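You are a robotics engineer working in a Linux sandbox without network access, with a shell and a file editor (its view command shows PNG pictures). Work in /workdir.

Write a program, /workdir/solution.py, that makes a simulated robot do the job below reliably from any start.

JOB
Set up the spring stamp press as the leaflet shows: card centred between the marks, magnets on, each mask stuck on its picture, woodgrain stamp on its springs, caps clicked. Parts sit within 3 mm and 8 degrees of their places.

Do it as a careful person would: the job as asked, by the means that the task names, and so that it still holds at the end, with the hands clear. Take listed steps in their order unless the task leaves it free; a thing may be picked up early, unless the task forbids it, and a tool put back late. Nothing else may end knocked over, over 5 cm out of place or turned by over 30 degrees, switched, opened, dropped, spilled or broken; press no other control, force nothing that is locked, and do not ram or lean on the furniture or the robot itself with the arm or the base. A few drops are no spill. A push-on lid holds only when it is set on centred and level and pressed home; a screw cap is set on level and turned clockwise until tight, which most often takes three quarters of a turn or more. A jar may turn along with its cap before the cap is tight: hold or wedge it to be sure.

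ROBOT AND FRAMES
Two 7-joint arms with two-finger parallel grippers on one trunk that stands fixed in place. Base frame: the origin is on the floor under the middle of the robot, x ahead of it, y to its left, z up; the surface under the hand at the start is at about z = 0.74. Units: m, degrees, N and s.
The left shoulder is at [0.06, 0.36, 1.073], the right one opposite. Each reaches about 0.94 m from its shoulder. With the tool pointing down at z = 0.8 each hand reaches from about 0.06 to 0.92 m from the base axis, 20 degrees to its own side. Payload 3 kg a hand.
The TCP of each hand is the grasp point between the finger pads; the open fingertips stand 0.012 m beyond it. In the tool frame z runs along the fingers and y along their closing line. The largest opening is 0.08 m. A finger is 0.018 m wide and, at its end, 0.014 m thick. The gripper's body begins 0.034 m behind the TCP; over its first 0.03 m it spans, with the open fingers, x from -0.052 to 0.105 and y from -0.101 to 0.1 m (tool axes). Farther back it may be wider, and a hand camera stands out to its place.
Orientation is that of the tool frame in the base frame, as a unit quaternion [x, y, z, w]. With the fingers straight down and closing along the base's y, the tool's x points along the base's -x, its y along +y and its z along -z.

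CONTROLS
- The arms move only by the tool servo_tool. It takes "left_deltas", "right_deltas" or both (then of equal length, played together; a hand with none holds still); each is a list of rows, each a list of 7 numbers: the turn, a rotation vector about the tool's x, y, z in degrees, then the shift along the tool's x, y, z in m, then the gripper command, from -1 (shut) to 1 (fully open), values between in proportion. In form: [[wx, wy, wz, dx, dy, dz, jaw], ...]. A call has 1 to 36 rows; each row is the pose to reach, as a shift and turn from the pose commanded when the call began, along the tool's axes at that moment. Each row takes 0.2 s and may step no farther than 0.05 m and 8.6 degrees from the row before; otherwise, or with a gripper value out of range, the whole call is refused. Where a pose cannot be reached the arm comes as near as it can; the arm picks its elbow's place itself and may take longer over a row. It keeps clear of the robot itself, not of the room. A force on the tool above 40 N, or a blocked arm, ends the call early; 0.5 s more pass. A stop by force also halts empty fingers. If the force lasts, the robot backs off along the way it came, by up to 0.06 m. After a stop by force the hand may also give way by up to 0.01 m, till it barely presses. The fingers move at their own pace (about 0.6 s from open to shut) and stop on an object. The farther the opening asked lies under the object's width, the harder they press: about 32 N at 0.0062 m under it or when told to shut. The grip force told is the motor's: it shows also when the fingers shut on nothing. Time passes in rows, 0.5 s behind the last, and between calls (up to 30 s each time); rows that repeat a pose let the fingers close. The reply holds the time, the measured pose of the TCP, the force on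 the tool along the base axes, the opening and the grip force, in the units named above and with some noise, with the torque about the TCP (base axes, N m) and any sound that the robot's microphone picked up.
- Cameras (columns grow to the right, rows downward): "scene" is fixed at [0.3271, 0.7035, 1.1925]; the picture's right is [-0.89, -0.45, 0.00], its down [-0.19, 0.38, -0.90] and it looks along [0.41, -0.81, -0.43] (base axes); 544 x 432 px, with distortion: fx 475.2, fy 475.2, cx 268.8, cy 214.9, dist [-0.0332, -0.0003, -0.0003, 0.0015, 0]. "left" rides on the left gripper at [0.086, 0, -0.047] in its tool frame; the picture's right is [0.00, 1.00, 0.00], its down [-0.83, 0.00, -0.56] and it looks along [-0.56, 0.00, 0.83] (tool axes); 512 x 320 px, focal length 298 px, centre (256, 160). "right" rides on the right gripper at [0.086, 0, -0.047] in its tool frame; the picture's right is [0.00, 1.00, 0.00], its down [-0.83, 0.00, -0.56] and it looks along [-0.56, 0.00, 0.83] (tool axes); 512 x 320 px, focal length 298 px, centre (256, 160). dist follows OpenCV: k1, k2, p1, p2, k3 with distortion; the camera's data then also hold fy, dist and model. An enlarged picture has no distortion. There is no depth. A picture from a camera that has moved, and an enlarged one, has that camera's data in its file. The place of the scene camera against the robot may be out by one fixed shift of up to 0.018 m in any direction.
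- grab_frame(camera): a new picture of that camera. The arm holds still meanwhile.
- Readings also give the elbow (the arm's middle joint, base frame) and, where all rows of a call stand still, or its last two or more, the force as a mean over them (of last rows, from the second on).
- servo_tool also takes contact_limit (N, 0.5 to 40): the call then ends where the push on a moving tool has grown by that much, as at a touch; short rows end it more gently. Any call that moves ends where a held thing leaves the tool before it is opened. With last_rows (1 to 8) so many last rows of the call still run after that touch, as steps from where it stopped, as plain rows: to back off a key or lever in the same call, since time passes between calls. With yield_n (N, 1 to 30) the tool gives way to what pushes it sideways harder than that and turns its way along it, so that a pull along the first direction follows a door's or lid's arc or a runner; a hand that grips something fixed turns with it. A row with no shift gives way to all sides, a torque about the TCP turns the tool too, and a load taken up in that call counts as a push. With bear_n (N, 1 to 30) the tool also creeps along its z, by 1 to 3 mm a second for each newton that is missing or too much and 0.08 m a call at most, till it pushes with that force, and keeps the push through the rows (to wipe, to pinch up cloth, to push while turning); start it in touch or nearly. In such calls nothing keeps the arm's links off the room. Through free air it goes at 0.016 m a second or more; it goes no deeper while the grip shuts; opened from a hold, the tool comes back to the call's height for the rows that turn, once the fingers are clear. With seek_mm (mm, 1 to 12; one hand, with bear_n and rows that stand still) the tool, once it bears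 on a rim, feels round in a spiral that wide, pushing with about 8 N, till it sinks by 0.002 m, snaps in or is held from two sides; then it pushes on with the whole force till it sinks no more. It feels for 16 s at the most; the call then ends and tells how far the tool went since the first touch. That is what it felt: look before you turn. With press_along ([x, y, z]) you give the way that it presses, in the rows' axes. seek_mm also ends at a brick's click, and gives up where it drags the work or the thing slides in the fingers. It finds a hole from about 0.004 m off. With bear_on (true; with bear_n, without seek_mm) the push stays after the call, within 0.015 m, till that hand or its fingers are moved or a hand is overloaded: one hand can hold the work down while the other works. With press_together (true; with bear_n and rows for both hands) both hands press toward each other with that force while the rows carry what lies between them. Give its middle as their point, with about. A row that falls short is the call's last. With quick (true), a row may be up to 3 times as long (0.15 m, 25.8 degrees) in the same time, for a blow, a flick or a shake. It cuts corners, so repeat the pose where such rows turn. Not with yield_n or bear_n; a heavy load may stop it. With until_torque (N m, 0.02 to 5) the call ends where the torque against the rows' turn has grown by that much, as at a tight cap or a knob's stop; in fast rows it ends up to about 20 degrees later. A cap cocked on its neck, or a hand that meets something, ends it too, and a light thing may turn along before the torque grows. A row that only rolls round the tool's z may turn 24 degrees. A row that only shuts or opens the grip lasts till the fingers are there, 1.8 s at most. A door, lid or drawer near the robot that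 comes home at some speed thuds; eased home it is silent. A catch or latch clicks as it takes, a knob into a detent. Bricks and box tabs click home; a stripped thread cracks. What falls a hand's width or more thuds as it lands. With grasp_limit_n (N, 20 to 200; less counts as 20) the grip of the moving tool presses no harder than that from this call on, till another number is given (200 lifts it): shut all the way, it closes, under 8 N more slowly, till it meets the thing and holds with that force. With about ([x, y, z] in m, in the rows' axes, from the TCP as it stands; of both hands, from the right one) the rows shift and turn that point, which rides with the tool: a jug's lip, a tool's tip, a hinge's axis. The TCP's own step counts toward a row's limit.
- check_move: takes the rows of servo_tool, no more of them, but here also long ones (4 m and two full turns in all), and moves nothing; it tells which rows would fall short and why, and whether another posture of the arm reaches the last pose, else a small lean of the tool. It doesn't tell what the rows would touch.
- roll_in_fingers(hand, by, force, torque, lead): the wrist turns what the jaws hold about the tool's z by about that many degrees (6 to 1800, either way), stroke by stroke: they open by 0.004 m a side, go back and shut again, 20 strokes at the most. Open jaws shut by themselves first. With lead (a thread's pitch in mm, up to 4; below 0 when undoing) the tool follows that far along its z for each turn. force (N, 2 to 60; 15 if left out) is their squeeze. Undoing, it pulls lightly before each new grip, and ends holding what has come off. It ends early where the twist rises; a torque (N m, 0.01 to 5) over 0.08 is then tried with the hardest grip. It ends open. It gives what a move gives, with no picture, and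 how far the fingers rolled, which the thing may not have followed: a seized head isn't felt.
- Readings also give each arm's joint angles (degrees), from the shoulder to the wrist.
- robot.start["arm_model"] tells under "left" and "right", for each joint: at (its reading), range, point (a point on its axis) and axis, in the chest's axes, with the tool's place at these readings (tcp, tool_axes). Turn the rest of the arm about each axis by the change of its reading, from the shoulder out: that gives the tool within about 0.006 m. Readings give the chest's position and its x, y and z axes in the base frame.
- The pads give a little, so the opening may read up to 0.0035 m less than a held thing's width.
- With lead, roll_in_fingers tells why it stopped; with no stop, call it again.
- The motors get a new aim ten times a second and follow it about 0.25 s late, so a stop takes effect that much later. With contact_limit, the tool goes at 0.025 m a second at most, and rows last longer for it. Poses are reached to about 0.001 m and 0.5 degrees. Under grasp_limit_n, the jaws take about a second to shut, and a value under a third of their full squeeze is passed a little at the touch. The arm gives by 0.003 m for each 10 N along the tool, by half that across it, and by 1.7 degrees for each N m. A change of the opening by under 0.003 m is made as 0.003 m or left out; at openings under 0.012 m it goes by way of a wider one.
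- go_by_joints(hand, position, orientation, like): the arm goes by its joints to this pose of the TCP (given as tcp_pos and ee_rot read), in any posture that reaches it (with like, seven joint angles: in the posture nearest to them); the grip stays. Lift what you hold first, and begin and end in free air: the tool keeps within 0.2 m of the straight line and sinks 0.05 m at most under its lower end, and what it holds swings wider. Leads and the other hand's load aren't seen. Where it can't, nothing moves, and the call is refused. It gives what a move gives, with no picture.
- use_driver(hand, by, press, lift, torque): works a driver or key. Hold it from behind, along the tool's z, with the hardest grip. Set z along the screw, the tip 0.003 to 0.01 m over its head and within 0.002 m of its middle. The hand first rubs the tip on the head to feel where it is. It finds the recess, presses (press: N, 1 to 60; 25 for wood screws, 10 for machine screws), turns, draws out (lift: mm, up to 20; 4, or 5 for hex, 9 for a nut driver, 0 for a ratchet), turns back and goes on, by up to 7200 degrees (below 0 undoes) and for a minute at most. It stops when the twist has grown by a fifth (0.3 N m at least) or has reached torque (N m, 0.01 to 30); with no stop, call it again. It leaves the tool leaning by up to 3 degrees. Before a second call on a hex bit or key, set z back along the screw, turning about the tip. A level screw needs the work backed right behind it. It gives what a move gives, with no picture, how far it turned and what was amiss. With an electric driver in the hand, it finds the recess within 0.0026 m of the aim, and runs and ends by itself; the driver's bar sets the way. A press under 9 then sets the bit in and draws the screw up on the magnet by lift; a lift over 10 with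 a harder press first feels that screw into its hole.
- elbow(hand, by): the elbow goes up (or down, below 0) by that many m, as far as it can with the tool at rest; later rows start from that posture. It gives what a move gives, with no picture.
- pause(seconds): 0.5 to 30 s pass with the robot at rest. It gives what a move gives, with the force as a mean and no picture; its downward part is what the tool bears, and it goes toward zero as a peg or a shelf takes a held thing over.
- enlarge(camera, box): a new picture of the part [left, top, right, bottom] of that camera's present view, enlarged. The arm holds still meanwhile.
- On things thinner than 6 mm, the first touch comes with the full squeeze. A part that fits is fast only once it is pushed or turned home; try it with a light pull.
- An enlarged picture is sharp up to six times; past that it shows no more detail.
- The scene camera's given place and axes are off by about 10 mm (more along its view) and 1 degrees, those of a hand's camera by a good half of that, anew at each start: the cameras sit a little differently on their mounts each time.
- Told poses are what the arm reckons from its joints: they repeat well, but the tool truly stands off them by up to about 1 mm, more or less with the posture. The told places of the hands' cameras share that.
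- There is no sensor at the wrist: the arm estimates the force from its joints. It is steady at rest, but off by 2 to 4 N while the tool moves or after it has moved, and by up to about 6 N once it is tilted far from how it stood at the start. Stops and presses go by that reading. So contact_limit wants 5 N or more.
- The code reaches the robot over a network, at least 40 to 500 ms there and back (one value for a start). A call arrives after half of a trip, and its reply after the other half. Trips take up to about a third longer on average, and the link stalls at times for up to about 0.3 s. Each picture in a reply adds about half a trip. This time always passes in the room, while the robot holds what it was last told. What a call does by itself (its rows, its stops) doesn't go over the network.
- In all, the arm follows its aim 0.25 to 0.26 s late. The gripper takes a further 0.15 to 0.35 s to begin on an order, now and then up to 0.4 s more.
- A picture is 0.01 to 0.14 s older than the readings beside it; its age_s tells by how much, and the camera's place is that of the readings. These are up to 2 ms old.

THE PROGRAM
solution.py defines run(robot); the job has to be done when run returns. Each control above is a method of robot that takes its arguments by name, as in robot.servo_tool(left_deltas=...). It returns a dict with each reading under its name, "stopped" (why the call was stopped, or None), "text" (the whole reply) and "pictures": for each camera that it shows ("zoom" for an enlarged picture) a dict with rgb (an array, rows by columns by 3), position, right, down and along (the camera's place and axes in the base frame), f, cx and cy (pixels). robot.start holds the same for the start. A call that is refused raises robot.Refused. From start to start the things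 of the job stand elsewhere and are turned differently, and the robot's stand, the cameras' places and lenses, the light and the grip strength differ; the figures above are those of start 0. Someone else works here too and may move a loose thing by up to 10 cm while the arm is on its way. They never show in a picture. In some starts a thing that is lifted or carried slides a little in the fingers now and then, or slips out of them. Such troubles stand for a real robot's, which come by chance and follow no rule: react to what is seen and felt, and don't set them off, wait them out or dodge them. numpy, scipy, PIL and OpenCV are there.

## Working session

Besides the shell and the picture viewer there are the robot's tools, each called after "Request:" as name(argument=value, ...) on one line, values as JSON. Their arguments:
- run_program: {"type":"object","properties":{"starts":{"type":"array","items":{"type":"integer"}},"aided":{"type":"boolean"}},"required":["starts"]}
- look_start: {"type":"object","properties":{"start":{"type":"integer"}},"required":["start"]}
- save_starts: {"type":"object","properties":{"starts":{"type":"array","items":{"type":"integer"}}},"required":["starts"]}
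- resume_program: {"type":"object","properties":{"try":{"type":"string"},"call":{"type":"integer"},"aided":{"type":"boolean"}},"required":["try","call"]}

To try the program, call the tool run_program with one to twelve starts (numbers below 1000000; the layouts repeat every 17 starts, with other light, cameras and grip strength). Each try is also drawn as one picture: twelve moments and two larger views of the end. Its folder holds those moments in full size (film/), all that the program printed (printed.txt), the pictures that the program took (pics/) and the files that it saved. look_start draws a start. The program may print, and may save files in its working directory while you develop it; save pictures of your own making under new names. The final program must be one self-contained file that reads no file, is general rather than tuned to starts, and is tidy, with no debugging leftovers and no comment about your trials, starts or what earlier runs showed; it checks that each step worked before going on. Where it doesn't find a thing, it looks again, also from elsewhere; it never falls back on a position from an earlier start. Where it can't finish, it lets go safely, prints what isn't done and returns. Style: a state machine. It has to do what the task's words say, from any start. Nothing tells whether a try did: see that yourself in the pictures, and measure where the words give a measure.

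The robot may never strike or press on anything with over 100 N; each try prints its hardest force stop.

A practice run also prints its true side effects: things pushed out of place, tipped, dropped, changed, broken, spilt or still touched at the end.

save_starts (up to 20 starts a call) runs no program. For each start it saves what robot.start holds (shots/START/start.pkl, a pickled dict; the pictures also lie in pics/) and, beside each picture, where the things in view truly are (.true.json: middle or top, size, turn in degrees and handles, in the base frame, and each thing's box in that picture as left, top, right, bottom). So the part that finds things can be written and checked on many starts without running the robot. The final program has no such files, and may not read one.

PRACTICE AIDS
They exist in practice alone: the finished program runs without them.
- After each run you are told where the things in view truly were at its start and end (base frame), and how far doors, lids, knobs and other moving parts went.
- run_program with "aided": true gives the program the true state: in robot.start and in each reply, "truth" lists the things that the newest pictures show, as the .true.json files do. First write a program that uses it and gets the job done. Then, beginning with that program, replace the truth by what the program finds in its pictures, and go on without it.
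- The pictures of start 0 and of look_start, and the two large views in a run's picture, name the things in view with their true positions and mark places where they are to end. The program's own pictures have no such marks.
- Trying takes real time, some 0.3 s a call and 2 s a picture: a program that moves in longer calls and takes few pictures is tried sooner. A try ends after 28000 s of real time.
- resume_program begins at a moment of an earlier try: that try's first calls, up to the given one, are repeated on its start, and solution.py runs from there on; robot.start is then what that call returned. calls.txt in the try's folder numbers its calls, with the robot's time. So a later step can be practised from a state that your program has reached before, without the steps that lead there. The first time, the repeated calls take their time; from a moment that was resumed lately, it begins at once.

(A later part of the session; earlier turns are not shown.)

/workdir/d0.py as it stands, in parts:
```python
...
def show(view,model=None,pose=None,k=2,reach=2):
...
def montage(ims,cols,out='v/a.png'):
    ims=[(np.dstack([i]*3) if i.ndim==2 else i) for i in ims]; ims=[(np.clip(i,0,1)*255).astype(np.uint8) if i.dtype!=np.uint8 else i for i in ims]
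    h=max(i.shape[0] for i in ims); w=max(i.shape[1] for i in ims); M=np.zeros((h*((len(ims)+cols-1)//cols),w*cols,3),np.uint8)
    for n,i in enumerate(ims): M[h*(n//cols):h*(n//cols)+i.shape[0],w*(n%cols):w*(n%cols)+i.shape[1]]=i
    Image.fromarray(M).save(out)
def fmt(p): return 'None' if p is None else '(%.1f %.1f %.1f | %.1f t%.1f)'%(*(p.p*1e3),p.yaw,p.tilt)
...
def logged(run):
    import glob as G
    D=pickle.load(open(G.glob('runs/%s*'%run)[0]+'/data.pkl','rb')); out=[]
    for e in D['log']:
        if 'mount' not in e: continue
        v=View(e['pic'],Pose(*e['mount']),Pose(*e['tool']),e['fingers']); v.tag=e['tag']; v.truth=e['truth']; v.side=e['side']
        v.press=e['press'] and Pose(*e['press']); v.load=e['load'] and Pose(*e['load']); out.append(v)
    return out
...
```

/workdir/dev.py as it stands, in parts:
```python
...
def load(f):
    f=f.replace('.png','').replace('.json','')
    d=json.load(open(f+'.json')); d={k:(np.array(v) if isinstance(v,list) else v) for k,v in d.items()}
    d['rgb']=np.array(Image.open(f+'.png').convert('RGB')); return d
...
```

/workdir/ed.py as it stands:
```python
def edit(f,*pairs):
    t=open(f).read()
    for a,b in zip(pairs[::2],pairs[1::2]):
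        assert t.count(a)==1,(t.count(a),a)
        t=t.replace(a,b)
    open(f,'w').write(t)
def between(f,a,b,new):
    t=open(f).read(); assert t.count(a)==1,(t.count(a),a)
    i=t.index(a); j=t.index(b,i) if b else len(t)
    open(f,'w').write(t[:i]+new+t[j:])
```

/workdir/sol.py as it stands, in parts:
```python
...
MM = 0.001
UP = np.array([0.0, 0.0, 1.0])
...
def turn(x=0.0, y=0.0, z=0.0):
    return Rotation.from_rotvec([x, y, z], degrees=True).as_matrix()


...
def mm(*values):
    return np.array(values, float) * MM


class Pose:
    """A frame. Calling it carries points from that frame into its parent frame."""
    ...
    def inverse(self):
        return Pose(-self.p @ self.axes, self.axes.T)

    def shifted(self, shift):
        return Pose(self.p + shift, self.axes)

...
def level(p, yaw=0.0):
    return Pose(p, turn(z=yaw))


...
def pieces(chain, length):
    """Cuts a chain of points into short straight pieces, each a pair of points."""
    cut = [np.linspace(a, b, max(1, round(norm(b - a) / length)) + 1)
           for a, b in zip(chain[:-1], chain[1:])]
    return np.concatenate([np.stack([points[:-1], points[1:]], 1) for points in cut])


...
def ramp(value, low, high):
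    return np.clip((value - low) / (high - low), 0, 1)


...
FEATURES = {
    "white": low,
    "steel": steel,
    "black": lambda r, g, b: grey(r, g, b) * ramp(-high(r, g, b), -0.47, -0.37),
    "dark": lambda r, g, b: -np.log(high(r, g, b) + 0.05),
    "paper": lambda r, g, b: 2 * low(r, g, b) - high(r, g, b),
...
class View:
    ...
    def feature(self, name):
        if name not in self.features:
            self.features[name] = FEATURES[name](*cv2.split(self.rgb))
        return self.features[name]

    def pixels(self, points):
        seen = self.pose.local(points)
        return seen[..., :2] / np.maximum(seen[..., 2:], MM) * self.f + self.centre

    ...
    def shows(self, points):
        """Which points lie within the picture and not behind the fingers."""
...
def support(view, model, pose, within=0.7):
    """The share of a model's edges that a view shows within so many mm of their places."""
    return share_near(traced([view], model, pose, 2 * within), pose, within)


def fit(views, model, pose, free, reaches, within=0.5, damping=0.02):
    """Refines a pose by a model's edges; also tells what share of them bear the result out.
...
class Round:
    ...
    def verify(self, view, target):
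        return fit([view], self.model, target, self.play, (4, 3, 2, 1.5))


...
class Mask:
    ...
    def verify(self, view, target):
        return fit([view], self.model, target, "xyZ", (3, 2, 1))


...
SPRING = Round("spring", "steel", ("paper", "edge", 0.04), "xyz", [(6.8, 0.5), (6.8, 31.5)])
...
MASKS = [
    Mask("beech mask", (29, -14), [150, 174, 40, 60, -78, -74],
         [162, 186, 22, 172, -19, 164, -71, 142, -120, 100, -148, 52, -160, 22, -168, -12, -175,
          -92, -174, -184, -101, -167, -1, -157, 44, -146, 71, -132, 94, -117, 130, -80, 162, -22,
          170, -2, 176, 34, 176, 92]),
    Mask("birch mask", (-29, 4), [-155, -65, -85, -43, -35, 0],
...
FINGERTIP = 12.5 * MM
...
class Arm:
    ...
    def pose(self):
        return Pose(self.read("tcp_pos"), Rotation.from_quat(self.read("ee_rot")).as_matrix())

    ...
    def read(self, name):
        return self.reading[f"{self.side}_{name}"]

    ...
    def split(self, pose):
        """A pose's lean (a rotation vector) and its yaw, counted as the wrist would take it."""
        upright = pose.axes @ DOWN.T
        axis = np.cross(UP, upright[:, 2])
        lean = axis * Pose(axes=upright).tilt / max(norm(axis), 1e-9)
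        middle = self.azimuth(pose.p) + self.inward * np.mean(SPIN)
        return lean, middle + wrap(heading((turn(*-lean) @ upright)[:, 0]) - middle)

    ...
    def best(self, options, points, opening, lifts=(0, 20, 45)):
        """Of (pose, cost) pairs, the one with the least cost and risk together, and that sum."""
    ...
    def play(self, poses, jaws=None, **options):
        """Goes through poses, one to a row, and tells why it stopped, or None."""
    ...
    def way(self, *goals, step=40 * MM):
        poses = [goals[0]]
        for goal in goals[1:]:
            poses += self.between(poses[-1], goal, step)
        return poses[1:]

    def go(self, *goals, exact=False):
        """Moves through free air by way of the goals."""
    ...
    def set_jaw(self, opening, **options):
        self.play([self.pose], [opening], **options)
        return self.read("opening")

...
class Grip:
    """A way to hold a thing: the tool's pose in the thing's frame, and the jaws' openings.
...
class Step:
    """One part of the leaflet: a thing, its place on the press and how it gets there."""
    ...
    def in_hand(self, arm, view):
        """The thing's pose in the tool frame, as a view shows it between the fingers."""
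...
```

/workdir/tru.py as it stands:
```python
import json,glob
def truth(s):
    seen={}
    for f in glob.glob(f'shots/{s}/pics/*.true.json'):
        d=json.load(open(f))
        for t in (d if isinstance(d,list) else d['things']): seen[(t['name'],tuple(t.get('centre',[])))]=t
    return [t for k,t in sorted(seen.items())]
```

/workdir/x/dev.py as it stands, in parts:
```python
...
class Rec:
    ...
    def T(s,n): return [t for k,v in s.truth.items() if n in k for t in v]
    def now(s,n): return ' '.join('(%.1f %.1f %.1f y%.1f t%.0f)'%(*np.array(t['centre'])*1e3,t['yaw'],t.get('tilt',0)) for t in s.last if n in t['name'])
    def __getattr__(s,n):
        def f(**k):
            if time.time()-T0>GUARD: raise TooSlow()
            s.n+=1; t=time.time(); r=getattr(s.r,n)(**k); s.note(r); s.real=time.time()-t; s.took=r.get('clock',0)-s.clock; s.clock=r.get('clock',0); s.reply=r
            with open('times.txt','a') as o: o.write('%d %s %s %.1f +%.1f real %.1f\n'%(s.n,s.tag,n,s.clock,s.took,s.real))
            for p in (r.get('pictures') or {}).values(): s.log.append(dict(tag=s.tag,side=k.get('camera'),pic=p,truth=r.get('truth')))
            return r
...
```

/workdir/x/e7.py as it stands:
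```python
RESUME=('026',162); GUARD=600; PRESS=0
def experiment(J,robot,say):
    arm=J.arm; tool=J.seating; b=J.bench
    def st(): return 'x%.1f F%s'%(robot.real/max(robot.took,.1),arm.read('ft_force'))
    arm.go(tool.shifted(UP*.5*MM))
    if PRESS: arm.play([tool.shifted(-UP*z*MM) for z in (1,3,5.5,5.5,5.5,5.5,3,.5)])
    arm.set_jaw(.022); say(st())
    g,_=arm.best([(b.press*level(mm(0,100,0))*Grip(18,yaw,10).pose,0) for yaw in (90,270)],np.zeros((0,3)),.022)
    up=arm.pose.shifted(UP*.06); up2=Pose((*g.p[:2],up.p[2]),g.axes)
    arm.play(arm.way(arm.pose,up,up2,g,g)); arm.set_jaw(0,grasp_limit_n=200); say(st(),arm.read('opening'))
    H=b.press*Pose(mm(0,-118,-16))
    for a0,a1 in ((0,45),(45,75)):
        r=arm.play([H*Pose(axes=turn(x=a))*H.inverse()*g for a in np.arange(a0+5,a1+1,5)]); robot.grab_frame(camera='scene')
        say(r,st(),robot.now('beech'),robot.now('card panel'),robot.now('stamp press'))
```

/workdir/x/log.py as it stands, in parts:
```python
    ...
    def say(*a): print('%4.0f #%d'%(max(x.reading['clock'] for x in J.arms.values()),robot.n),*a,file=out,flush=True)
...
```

View /workdir/v/a.png

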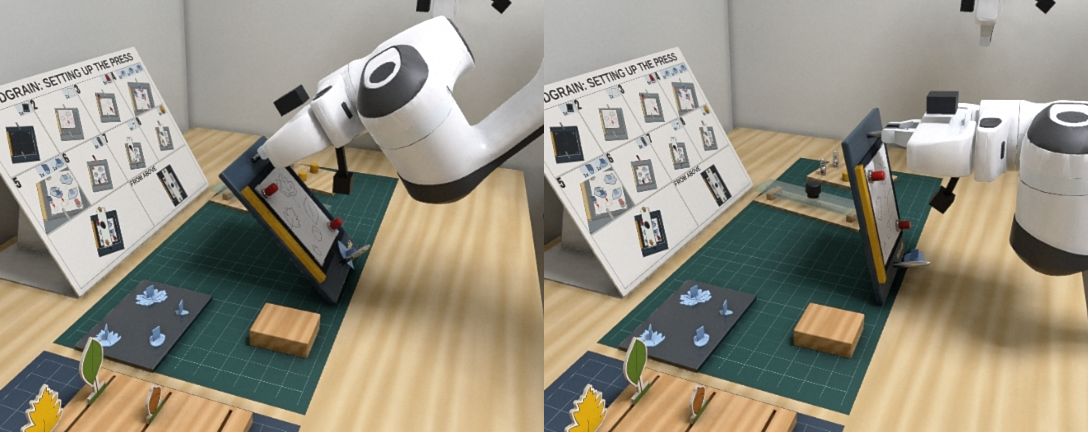

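```bash
cd /workdir; sed -i 's/PRESS=0/PRESS=1/' x/e7.py; ./build x/dev.py x/log.py x/e7.py
```

```text
(no output)
```

Request:
resume_program(try="026_start1", call=162, aided=true)

```text
start 1: the program ran to its end; ended at 281 s after 9 calls; force stops 0; side effects: none; picture: runs/036_start1/film.png
truly, at the start (base frame, m): spring stamp press middle [0.607, -0.008, 0.773], turned -89.0 degrees; stamped card panel middle [0.517, 0.159, 0.764], turned -88.0 degrees; blue maple mask middle [0.722, 0.152, 0.756], turned -111.0 degrees; blue birch mask middle [0.727, 0.248, 0.756], turned -66.0 degrees; blue beech mask middle [0.72, 0.2, 0.756], turned -81.0 degrees; blue large acorn mask middle [0.668, 0.229, 0.756], turned -106.0 degrees; blue small acorn mask middle [0.666, 0.169, 0.756], turned -81.0 degrees; woodgrain stamp bar middle [0.669, -0.18, 0.776], turned -101.0 degrees; coil spring middle [0.702, -0.333, 0.764], turned -101.0 degrees; red knob magnet middle [0.6, -0.295, 0.758], turned 72.0 degrees; coil spring middle [0.692, -0.386, 0.764], turned -101.0 degrees; red knob magnet middle [0.584, -0.365, 0.758], turned -101.0 degrees; yellow post cap middle [0.648, -0.322, 0.757], turned -101.0 degrees; yellow post cap middle [0.638, -0.375, 0.757], turned -101.0 degrees; card rest middle [0.527, 0.159, 0.752], turned -88.0 degrees; stamp rest middle [0.669, -0.18, 0.75], turned -101.0 degrees
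truly, at the end (base frame, m): spring stamp press middle [0.571, -0.01, 0.773], turned -90.0 degrees; stamped card panel middle [0.571, -0.011, 0.756], turned -90.0 degrees; blue maple mask middle [0.722, 0.153, 0.756], turned -110.0 degrees; blue birch mask middle [0.727, 0.249, 0.756], turned -65.0 degrees; blue beech mask middle [0.424, -0.059, 0.748], turned -114.0 degrees; blue large acorn mask middle [0.668, 0.23, 0.756], turned -105.0 degrees; blue small acorn mask middle [0.666, 0.169, 0.756], turned -80.0 degrees; woodgrain stamp bar middle [0.669, -0.18, 0.776], turned -101.0 degrees; coil spring middle [0.702, -0.333, 0.764], turned -101.0 degrees; red knob magnet middle [0.516, -0.053, 0.767], turned 72.0 degrees; coil spring middle [0.692, -0.386, 0.764], turned -101.0 degrees; red knob magnet middle [0.626, 0.033, 0.767], turned -10.0 degrees; yellow post cap middle [0.648, -0.322, 0.757], turned -101.0 degrees; yellow post cap middle [0.638, -0.375, 0.757], turned -101.0 degrees; card rest middle [0.525, 0.159, 0.752], turned -89.0 degrees; stamp rest middle [0.669, -0.18, 0.75], turned -101.0 degrees
```

```bash
cd /workdir; ./L
```

```text
== runs/036_start1
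 273 #165 x10.0 F[-0.2, 0.2, 1.3]
 276 #167 x17.4 F[2.5, -1.1, 0.8] 0.008
 279 #169 None x12.0 F[2.5, 0.7, -8.5] (472.0 -51.0 760.0 y-60.0 t31) (561.0 -10.0 834.0 y-89.0 t46) (550.0 -9.0 846.0 y-89.0 t46)
 280 #170     STOP stopped in row 4 (left hand): the held thing left the tool; the commanded pose is now the measured one
 280 #171 stopped in row 4 (left hand): the held thing left the tool; the commanded pose is now the measured one x12.3 F[2.5, 0.7, 1.0] (424.0 -59.0 748.0 y-114.0 t0) (571.0 -11.0 756.0 y-90.0 t0) (571.0 -10.0 773.0 y-90.0 t0)
```

```bash
cd /workdir; cat > x/e7.py <<'E'
RESUME=('026',162); GUARD=600
def experiment(J,robot,say):
    arm=J.arm; tool=J.seating; b=J.bench
    def st(): return 'x%.1f dz%.1f F%s %s %s'%(robot.real/max(robot.took,.1),(arm.pose.p[2]-tool.p[2])*1e3,arm.read('ft_force'),arm.reading.get('heard',''),(arm.reading['stopped'] or '')[:60])
    def mv(n,zs,jaw=-1.,**k):
        arm.reading=robot.servo_tool(left_deltas=[[0,0,0,0,0,z*MM,jaw] for z in zs],**k); say(n,st())
    arm.go(tool.shifted(UP*.5*MM))
    mv('hard',[0],grasp_limit_n=200)
    for k in range(12):
        mv('press',[1.5,3,3,3])
        if arm.read('ft_force')[2]>31: break
    mv('dwell',[0]*15)
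    while arm.read('ft_force')[2]>3: mv('ease',[-min(5,arm.read('ft_force')[2]/2.6)]*2)
    for k in range(3): mv('pull',[-1]*2)
    mv('down',[3]*2)
    arm.aim=arm.pose; arm.set_jaw(.022); say(st())
    g,_=arm.best([(b.press*level(mm(0,100,0))*Grip(18,yaw,10).pose,0) for yaw in (90,270)],np.zeros((0,3)),.022)
    up=arm.pose.shifted(UP*.06); up2=Pose((*g.p[:2],up.p[2]),g.axes)
    arm.play(arm.way(arm.pose,up,up2,g,g)); arm.set_jaw(0,grasp_limit_n=200); say(st(),arm.read('opening'))
    H=b.press*Pose(mm(0,-118,-16))
    for a0,a1 in ((0,20),(20,30),(30,45)):
        r=arm.play([H*Pose(axes=turn(x=a))*H.inverse()*g for a in np.arange(a0+5,a1+1,5)]); robot.grab_frame(camera='scene')
        say(robot.now('beech'),robot.now('card panel'))
E
./build x/dev.py x/log.py x/e7.py
```

```text
(no output)
```

Request:
resume_program(try="026_start1", call=162, aided=true)

```text
start 1: the program ran to its end; ended at 301 s after 27 calls; force stops 0; side effects: sp press is still touched; picture: runs/037_start1/film.png
truly, at the start (base frame, m): spring stamp press middle [0.607, -0.008, 0.773], turned -89.0 degrees; stamped card panel middle [0.517, 0.159, 0.764], turned -88.0 degrees; blue maple mask middle [0.722, 0.152, 0.756], turned -111.0 degrees; blue birch mask middle [0.727, 0.248, 0.756], turned -66.0 degrees; blue beech mask middle [0.72, 0.2, 0.756], turned -81.0 degrees; blue large acorn mask middle [0.668, 0.229, 0.756], turned -106.0 degrees; blue small acorn mask middle [0.666, 0.169, 0.756], turned -81.0 degrees; woodgrain stamp bar middle [0.669, -0.18, 0.776], turned -101.0 degrees; coil spring middle [0.702, -0.333, 0.764], turned -101.0 degrees; red knob magnet middle [0.6, -0.295, 0.758], turned 72.0 degrees; coil spring middle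 [0.692, -0.386, 0.764], turned -101.0 degrees; red knob magnet middle [0.584, -0.365, 0.758], turned -101.0 degrees; yellow post cap middle [0.648, -0.322, 0.757], turned -101.0 degrees; yellow post cap middle [0.638, -0.375, 0.757], turned -101.0 degrees; card rest middle [0.527, 0.159, 0.752], turned -88.0 degrees; stamp rest middle [0.669, -0.18, 0.75], turned -101.0 degrees
truly, at the end (base frame, m): spring stamp press middle [0.551, -0.009, 0.846], turned -89.0 degrees; stamped card panel middle [0.563, -0.01, 0.835], turned -89.0 degrees; blue maple mask middle [0.722, 0.153, 0.756], turned -110.0 degrees; blue birch mask middle [0.727, 0.249, 0.756], turned -65.0 degrees; blue beech mask middle [0.457, -0.049, 0.749], turned -88.0 degrees; blue large acorn mask middle [0.668, 0.23, 0.756], turned -105.0 degrees; blue small acorn mask middle [0.666, 0.169, 0.756], turned -80.0 degrees; woodgrain stamp bar middle [0.669, -0.18, 0.776], turned -101.0 degrees; coil spring middle [0.702, -0.333, 0.764], turned -101.0 degrees; red knob magnet middle [0.517, -0.051, 0.802], turned 77.0 degrees; coil spring middle [0.692, -0.386, 0.764], turned -101.0 degrees; red knob magnet middle [0.593, 0.034, 0.881], turned -14.0 degrees; yellow post cap middle [0.648, -0.322, 0.757], turned -101.0 degrees; yellow post cap middle [0.638, -0.375, 0.757], turned -101.0 degrees; card rest middle [0.525, 0.159, 0.752], turned -89.0 degrees; stamp rest middle [0.669, -0.18, 0.75], turned -101.0 degrees
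```

```bash
cd /workdir; ./L
```

```text
== runs/037_start1
 271 #164 hard x1.3 dz0.1 F[-0.3, -0.1, 1.3]  
 272 #165 press x1.7 dz-0.8 F[-0.7, 0.9, 5.4]  
 273 #166 press x2.0 dz-0.8 F[-2.3, 2.0, 11.8]  
 275 #167 press x1.9 dz-0.9 F[-2.0, 2.3, 16.8]  
 276 #168 press x1.8 dz-1.3 F[-3.2, 3.6, 21.8]  
 278 #169 press x1.9 dz-3.9 F[-2.4, 3.6, 21.9]  
 279 #170 press x2.2 dz-5.2 F[-2.2, 3.3, 26.2]  
 280 #171 press x2.0 dz-5.4 F[-4.0, 4.7, 31.6]  
 284 #172 dwell x1.9 dz-4.9 F[-2.5, 3.3, 30.7]  
 285 #173 ease x2.8 dz-4.8 F[0.7, -0.1, 21.0]  
 286 #174 ease x2.3 dz-5.1 F[1.9, -1.5, 12.1]  
 287 #175 ease x1.9 dz-4.8 F[0.7, -1.5, 3.6]  
 288 #176 ease x2.0 dz-4.7 F[0.3, -0.9, 1.4]  
 289 #177 pull x1.9 dz-3.8 F[0.3, -0.8, 0.0]  
 290 #178 pull x1.5 dz-2.8 F[0.0, -0.6, -0.3]  
 291 #179 pull x1.6 dz-1.7 F[0.1, -0.5, -0.2]  
 292 #180 down x2.1 dz-4.8 F[0.3, -0.6, 1.8]  
 293 #181 x1.6 dz-4.8 F[0.5, -0.7, 1.2]  
 296 #183 x1.7 dz9.4 F[1.0, 0.6, 0.7]   0.008
 298 #185 (572.0 -37.0 795.0 y-89.0 t20) (595.0 -10.0 795.0 y-89.0 t20)
 299 #187 (549.0 -38.0 802.0 y-89.0 t31) (585.0 -10.0 813.0 y-89.0 t31)
 301 #189 (472.0 -43.0 757.0 y-63.0 t47) (563.0 -10.0 835.0 y-89.0 t46)
```

```bash
cd /workdir; tail -11 runs/037*/times.txt; cat runs/035*/times.txt runs/036*/times.txt
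```

```text
179  servo_tool 290.7 +0.9 real 1.4
180  servo_tool 291.6 +0.9 real 1.9
181  servo_tool 292.8 +1.2 real 2.0
182  servo_tool 295.0 +2.2 real 2.3
183  servo_tool 296.2 +1.2 real 2.1
184  servo_tool 297.6 +1.4 real 2.7
185  grab_frame 0.0 +-297.6 real 1.3
186  servo_tool 298.7 +298.7 real 2.1
187  grab_frame 0.0 +-298.7 real 1.3
188  servo_tool 301.4 +301.4 real 5.3
189  grab_frame 0.0 +-301.4 real 1.3
163  servo_tool 269.3 +1.1 real 1.9
164  servo_tool 270.6 +1.3 real 1.5
165  servo_tool 272.7 +2.1 real 2.3
166  servo_tool 274.0 +1.3 real 1.8
167  servo_tool 277.1 +3.1 real 6.7
168  grab_frame 0.0 +-277.1 real 1.4
169  servo_tool 279.0 +279.0 real 3.7
170  grab_frame 0.0 +-279.0 real 1.1
163  servo_tool 269.3 +1.1 real 1.6
164  servo_tool 271.5 +2.2 real 3.8
165  servo_tool 272.7 +1.2 real 11.9
166  servo_tool 274.9 +2.2 real 31.3
167  servo_tool 276.1 +1.2 real 20.8
168  servo_tool 279.2 +3.1 real 35.0
169  grab_frame 0.0 +-279.2 real 1.2
170  servo_tool 280.5 +280.5 real 2.1
171  grab_frame 0.0 +-280.5 real 1.2
```

```bash
cd /workdir; python3 - <<'E'
from ed import *
edit('x/dev.py',"s.real=time.time()-t; s.took=r.get('clock',0)-s.clock; s.clock=r.get('clock',0);","s.real=time.time()-t; s.took=r.get('clock',s.clock)-s.clock; s.clock=r.get('clock',s.clock);")
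E
cat > x/e7.py <<'E'
RESUME=('026',162); GUARD=500
def experiment(J,robot,say):
    arm=J.arm; tool=J.seating; b=J.bench; M=tool*arm.load[1]
    def st(): return 'x%.1f F%.1f'%(robot.real/max(robot.took,.1),arm.read('ft_force')[2])
    arm.go(tool.shifted(UP*.5*MM)); arm.set_jaw(.022); say(st())
    top=Pose(M.p+UP*(16.4*MM+FINGERTIP),tool.axes)
    arm.play([arm.pose.shifted(UP*.01),top.shifted(UP*4*MM),top.shifted(UP*4*MM)],[.022,.022,0]); arm.set_jaw(0); say(st())
    for depth,lift in [(3,(2,1,0,-1,-2)),(3,(-4,)),(3,(2.5,2,1.5,1,.5,0,-.5,-1,-2)),(5,(3,1,-1,-3)),(3,(2,1,0,-1,-2)),(3,(-4,)),(5,(3,1,-1,-3)),(3,(2,1,0,-1,-2))]:
        arm.play([top.shifted(UP*z*MM) for z in (1,-1,-depth,-depth)]); arm.reading=robot.pause(seconds=.5); a=st()+' dz %.1f'%((arm.pose.p[2]-top.p[2])*1e3)
        arm.reading=robot.servo_tool(left_deltas=[[0,0,0,0,0,(z-depth)*MM,-1.] for z in lift]); arm.aim=arm.pose; c=st()
        arm.reading=robot.pause(seconds=.5); say(depth,len(lift),a,'|',c,'|',st())
    robot.grab_frame(camera='left'); say(robot.now('beech'))
E
./build x/dev.py x/log.py x/e7.py
```

```text
(no output)
```

Request:
resume_program(try="026_start1", call=162, aided=true)

```text
start 1: the program ran to its end; ended at 313 s after 37 calls; force stops 0; side effects: none; picture: runs/038_start1/film.png
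truly, at the start (base frame, m): spring stamp press middle [0.607, -0.008, 0.773], turned -89.0 degrees; stamped card panel middle [0.517, 0.159, 0.764], turned -88.0 degrees; blue maple mask middle [0.722, 0.152, 0.756], turned -111.0 degrees; blue birch mask middle [0.727, 0.248, 0.756], turned -66.0 degrees; blue beech mask middle [0.72, 0.2, 0.756], turned -81.0 degrees; blue large acorn mask middle [0.668, 0.229, 0.756], turned -106.0 degrees; blue small acorn mask middle [0.666, 0.169, 0.756], turned -81.0 degrees; woodgrain stamp bar middle [0.669, -0.18, 0.776], turned -101.0 degrees; coil spring middle [0.702, -0.333, 0.764], turned -101.0 degrees; red knob magnet middle [0.6, -0.295, 0.758], turned 72.0 degrees; coil spring middle [0.692, -0.386, 0.764], turned -101.0 degrees; red knob magnet middle [0.584, -0.365, 0.758], turned -101.0 degrees; yellow post cap middle [0.648, -0.322, 0.757], turned -101.0 degrees; yellow post cap middle [0.638, -0.375, 0.757], turned -101.0 degrees; card rest middle [0.527, 0.159, 0.752], turned -88.0 degrees; stamp rest middle [0.669, -0.18, 0.75], turned -101.0 degrees
truly, at the end (base frame, m): spring stamp press middle [0.607, -0.008, 0.773], turned -89.0 degrees; stamped card panel middle [0.607, -0.01, 0.756], turned -89.0 degrees; blue maple mask middle [0.722, 0.153, 0.756], turned -110.0 degrees; blue birch mask middle [0.727, 0.249, 0.756], turned -65.0 degrees; blue beech mask middle [0.594, -0.038, 0.765], turned -90.0 degrees; blue large acorn mask middle [0.668, 0.23, 0.756], turned -105.0 degrees; blue small acorn mask middle [0.666, 0.169, 0.756], turned -80.0 degrees; woodgrain stamp bar middle [0.669, -0.18, 0.776], turned -101.0 degrees; coil spring middle [0.702, -0.333, 0.764], turned -101.0 degrees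; red knob magnet middle [0.552, -0.052, 0.767], turned 73.0 degrees; coil spring middle [0.692, -0.386, 0.764], turned -101.0 degrees; red knob magnet middle [0.661, 0.035, 0.767], turned -9.0 degrees; yellow post cap middle [0.648, -0.322, 0.757], turned -101.0 degrees; yellow post cap middle [0.638, -0.375, 0.757], turned -101.0 degrees; stamp rest middle [0.669, -0.18, 0.75], turned -101.0 degrees; card rest middle [0.525, 0.159, 0.752], turned -89.0 degrees
```

```bash
cd /workdir; ./L
```

```text
== runs/038_start1
 271 #164 x8.3 F1.3
 274 #166 x15.4 F-0.1
 279 #170 3 5 x1.6 F6.6 dz -0.5 | x1.5 F0.8 | x0.9 F0.9
 283 #174 3 1 x2.1 F6.2 dz -0.8 | x1.6 F0.3 | x1.1 F0.4
 289 #178 3 9 x1.7 F5.9 dz -0.5 | x1.3 F1.0 | x1.0 F1.0
 294 #182 5 4 x1.9 F9.5 dz -0.6 | x7.1 F0.1 | x16.6 F0.1
 299 #186 3 5 x1.9 F5.3 dz -0.6 | x1.6 F-0.5 | x1.5 F-0.3
 303 #190 3 1 x1.7 F4.0 dz -0.7 | x1.8 F-1.3 | x0.9 F-1.0
 308 #194 5 4 x1.9 F7.5 dz -0.9 | x8.1 F-2.2 | x22.4 F-2.4
 313 #198 3 5 x1.6 F3.7 dz -0.6 | x1.5 F-1.1 | x0.8 F-1.1
 313 #199 (594.0 -38.0 765.0 y-90.0 t0)
```

```bash
cd /workdir; cat > t20.py <<'E'
from d0 import *
V=logged('026')
nm={m.name:m for m in MASKS}
def fill(v,M,p,f):
    pts=p(np.concatenate([pieces(M.outline,2*MM)[:,0]*k for k in (.55,.8)])); pts=pts[v.shows(pts)]
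    return v.feature(f)[tuple(v.pixels(pts).round().astype(int).T[::-1])].mean(),len(pts)
FEATURES['azure']=lambda r,g,b: ramp((b-r)/(b+.05),.12,.22)
ims=[]
for i in (18,35,42):
    v=V[i]; M=nm[v.tag.split(':')[1]]; p=v.tool*v.load
    class A: pose=v.tool; load=(M,v.load)
    h=Step('',M,(0,0,0)).in_hand(A,v); p=v.tool*h
    print(i,support(v,M.model,p),fill(v,M,p,'sky'),fill(v,M,p,'azure')); ims.append(show(v,M.model,p,2)[280:,300:740])
for i in (20,30,37,44,50):
    v=V[i]; M=nm[v.tag.split(':')[1]]; p,sh=M.verify(v,v.press*level(M.place+mm(.9,0,1.6),-.3))
    print(i,sh,fill(v,M,p,'sky'),fill(v,M,p,'azure')); ims.append(show(v,M.model,p,1)[:,40:480])
for i,y in ((59,100),(67,-100),(73,-100)):
    v=V[i]; T=v.press*level(mm(0,y,-4)); p,sh=fit([v],SPRING.model,T,'xy',(4,3,2,1.5)); print(i,fmt(T.inverse()*p),sh,support(v,SPRING.model,T)); 
ims.append(show(v,SPRING.model,p,1)[:,40:480])
montage(ims,3)
E
python3 t20.py
```

```text
18 0.9574468085106383 (np.float32(0.28253677), 88) (np.float32(1.0), 88)
35 0.8421052631578947 (np.float32(0.14337671), 100) (np.float32(1.0), 100)
42 0.9047619047619048 (np.float32(0.05247094), 48) (np.float32(1.0), 48)
20 0.9354838709677419 (np.float32(0.983871), 124) (np.float32(1.0), 124)
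30 0.75 (np.float32(0.085221216), 148) (np.float32(0.0), 148)
37 0.8842975206611571 (np.float32(0.91776043), 178) (np.float32(0.9989216), 178)
44 0.7428571428571429 (np.float32(0.9980159), 48) (np.float32(1.0), 48)
50 0.6785714285714286 (np.float32(0.14270149), 72) (np.float32(0.008730156), 72)
59 (0.1 0.8 0.0 | 0.0 t0.0) 0.85 0.775
67 (0.3 -0.4 0.0 | 0.0 t0.0) 0.875 0.85
73 (-1.9 6.5 0.0 | 0.0 t0.0) 0.3 0.05
```

View /workdir/v/a.png

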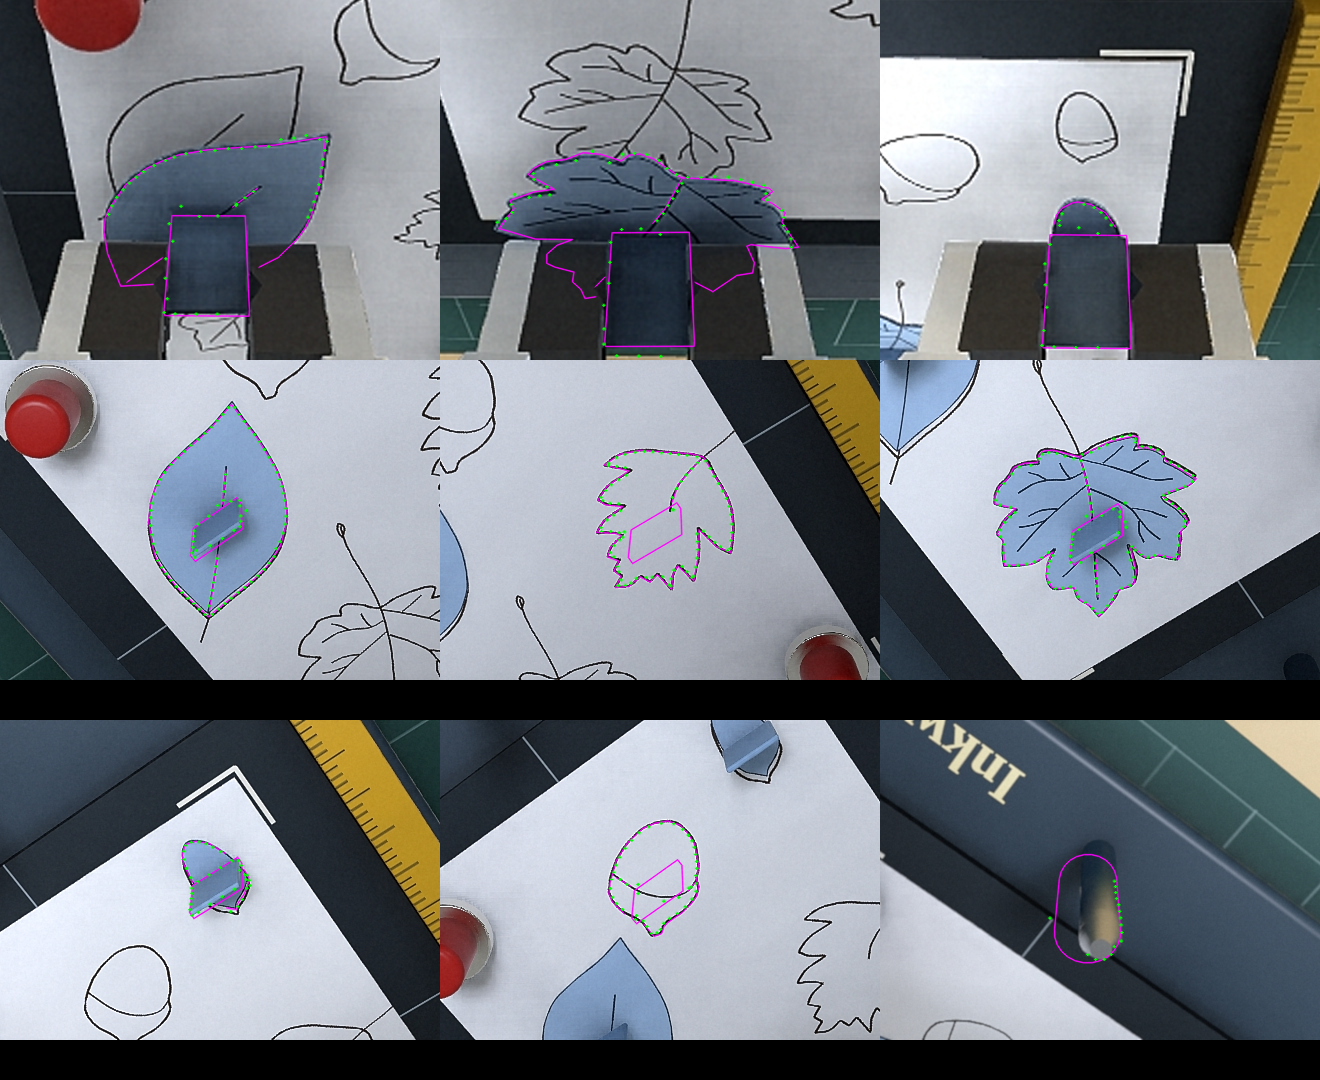

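```bash
cd /workdir; wc -l src/*.py x/*.py
```

```text
   23 src/10_head.py
   98 src/20_geometry.py
  251 src/30_seeing.py
  255 src/40_things.py
   62 src/50_calibration.py
   80 src/55_bench.py
  288 src/60_arm.py
  351 src/70_steps.py
  261 src/80_job.py
   58 x/collect.py
   24 x/dev.py
   31 x/e5.py
   10 x/e6.py
   12 x/e7.py
   80 x/log.py
    1 x/r.py
 1885 total
```

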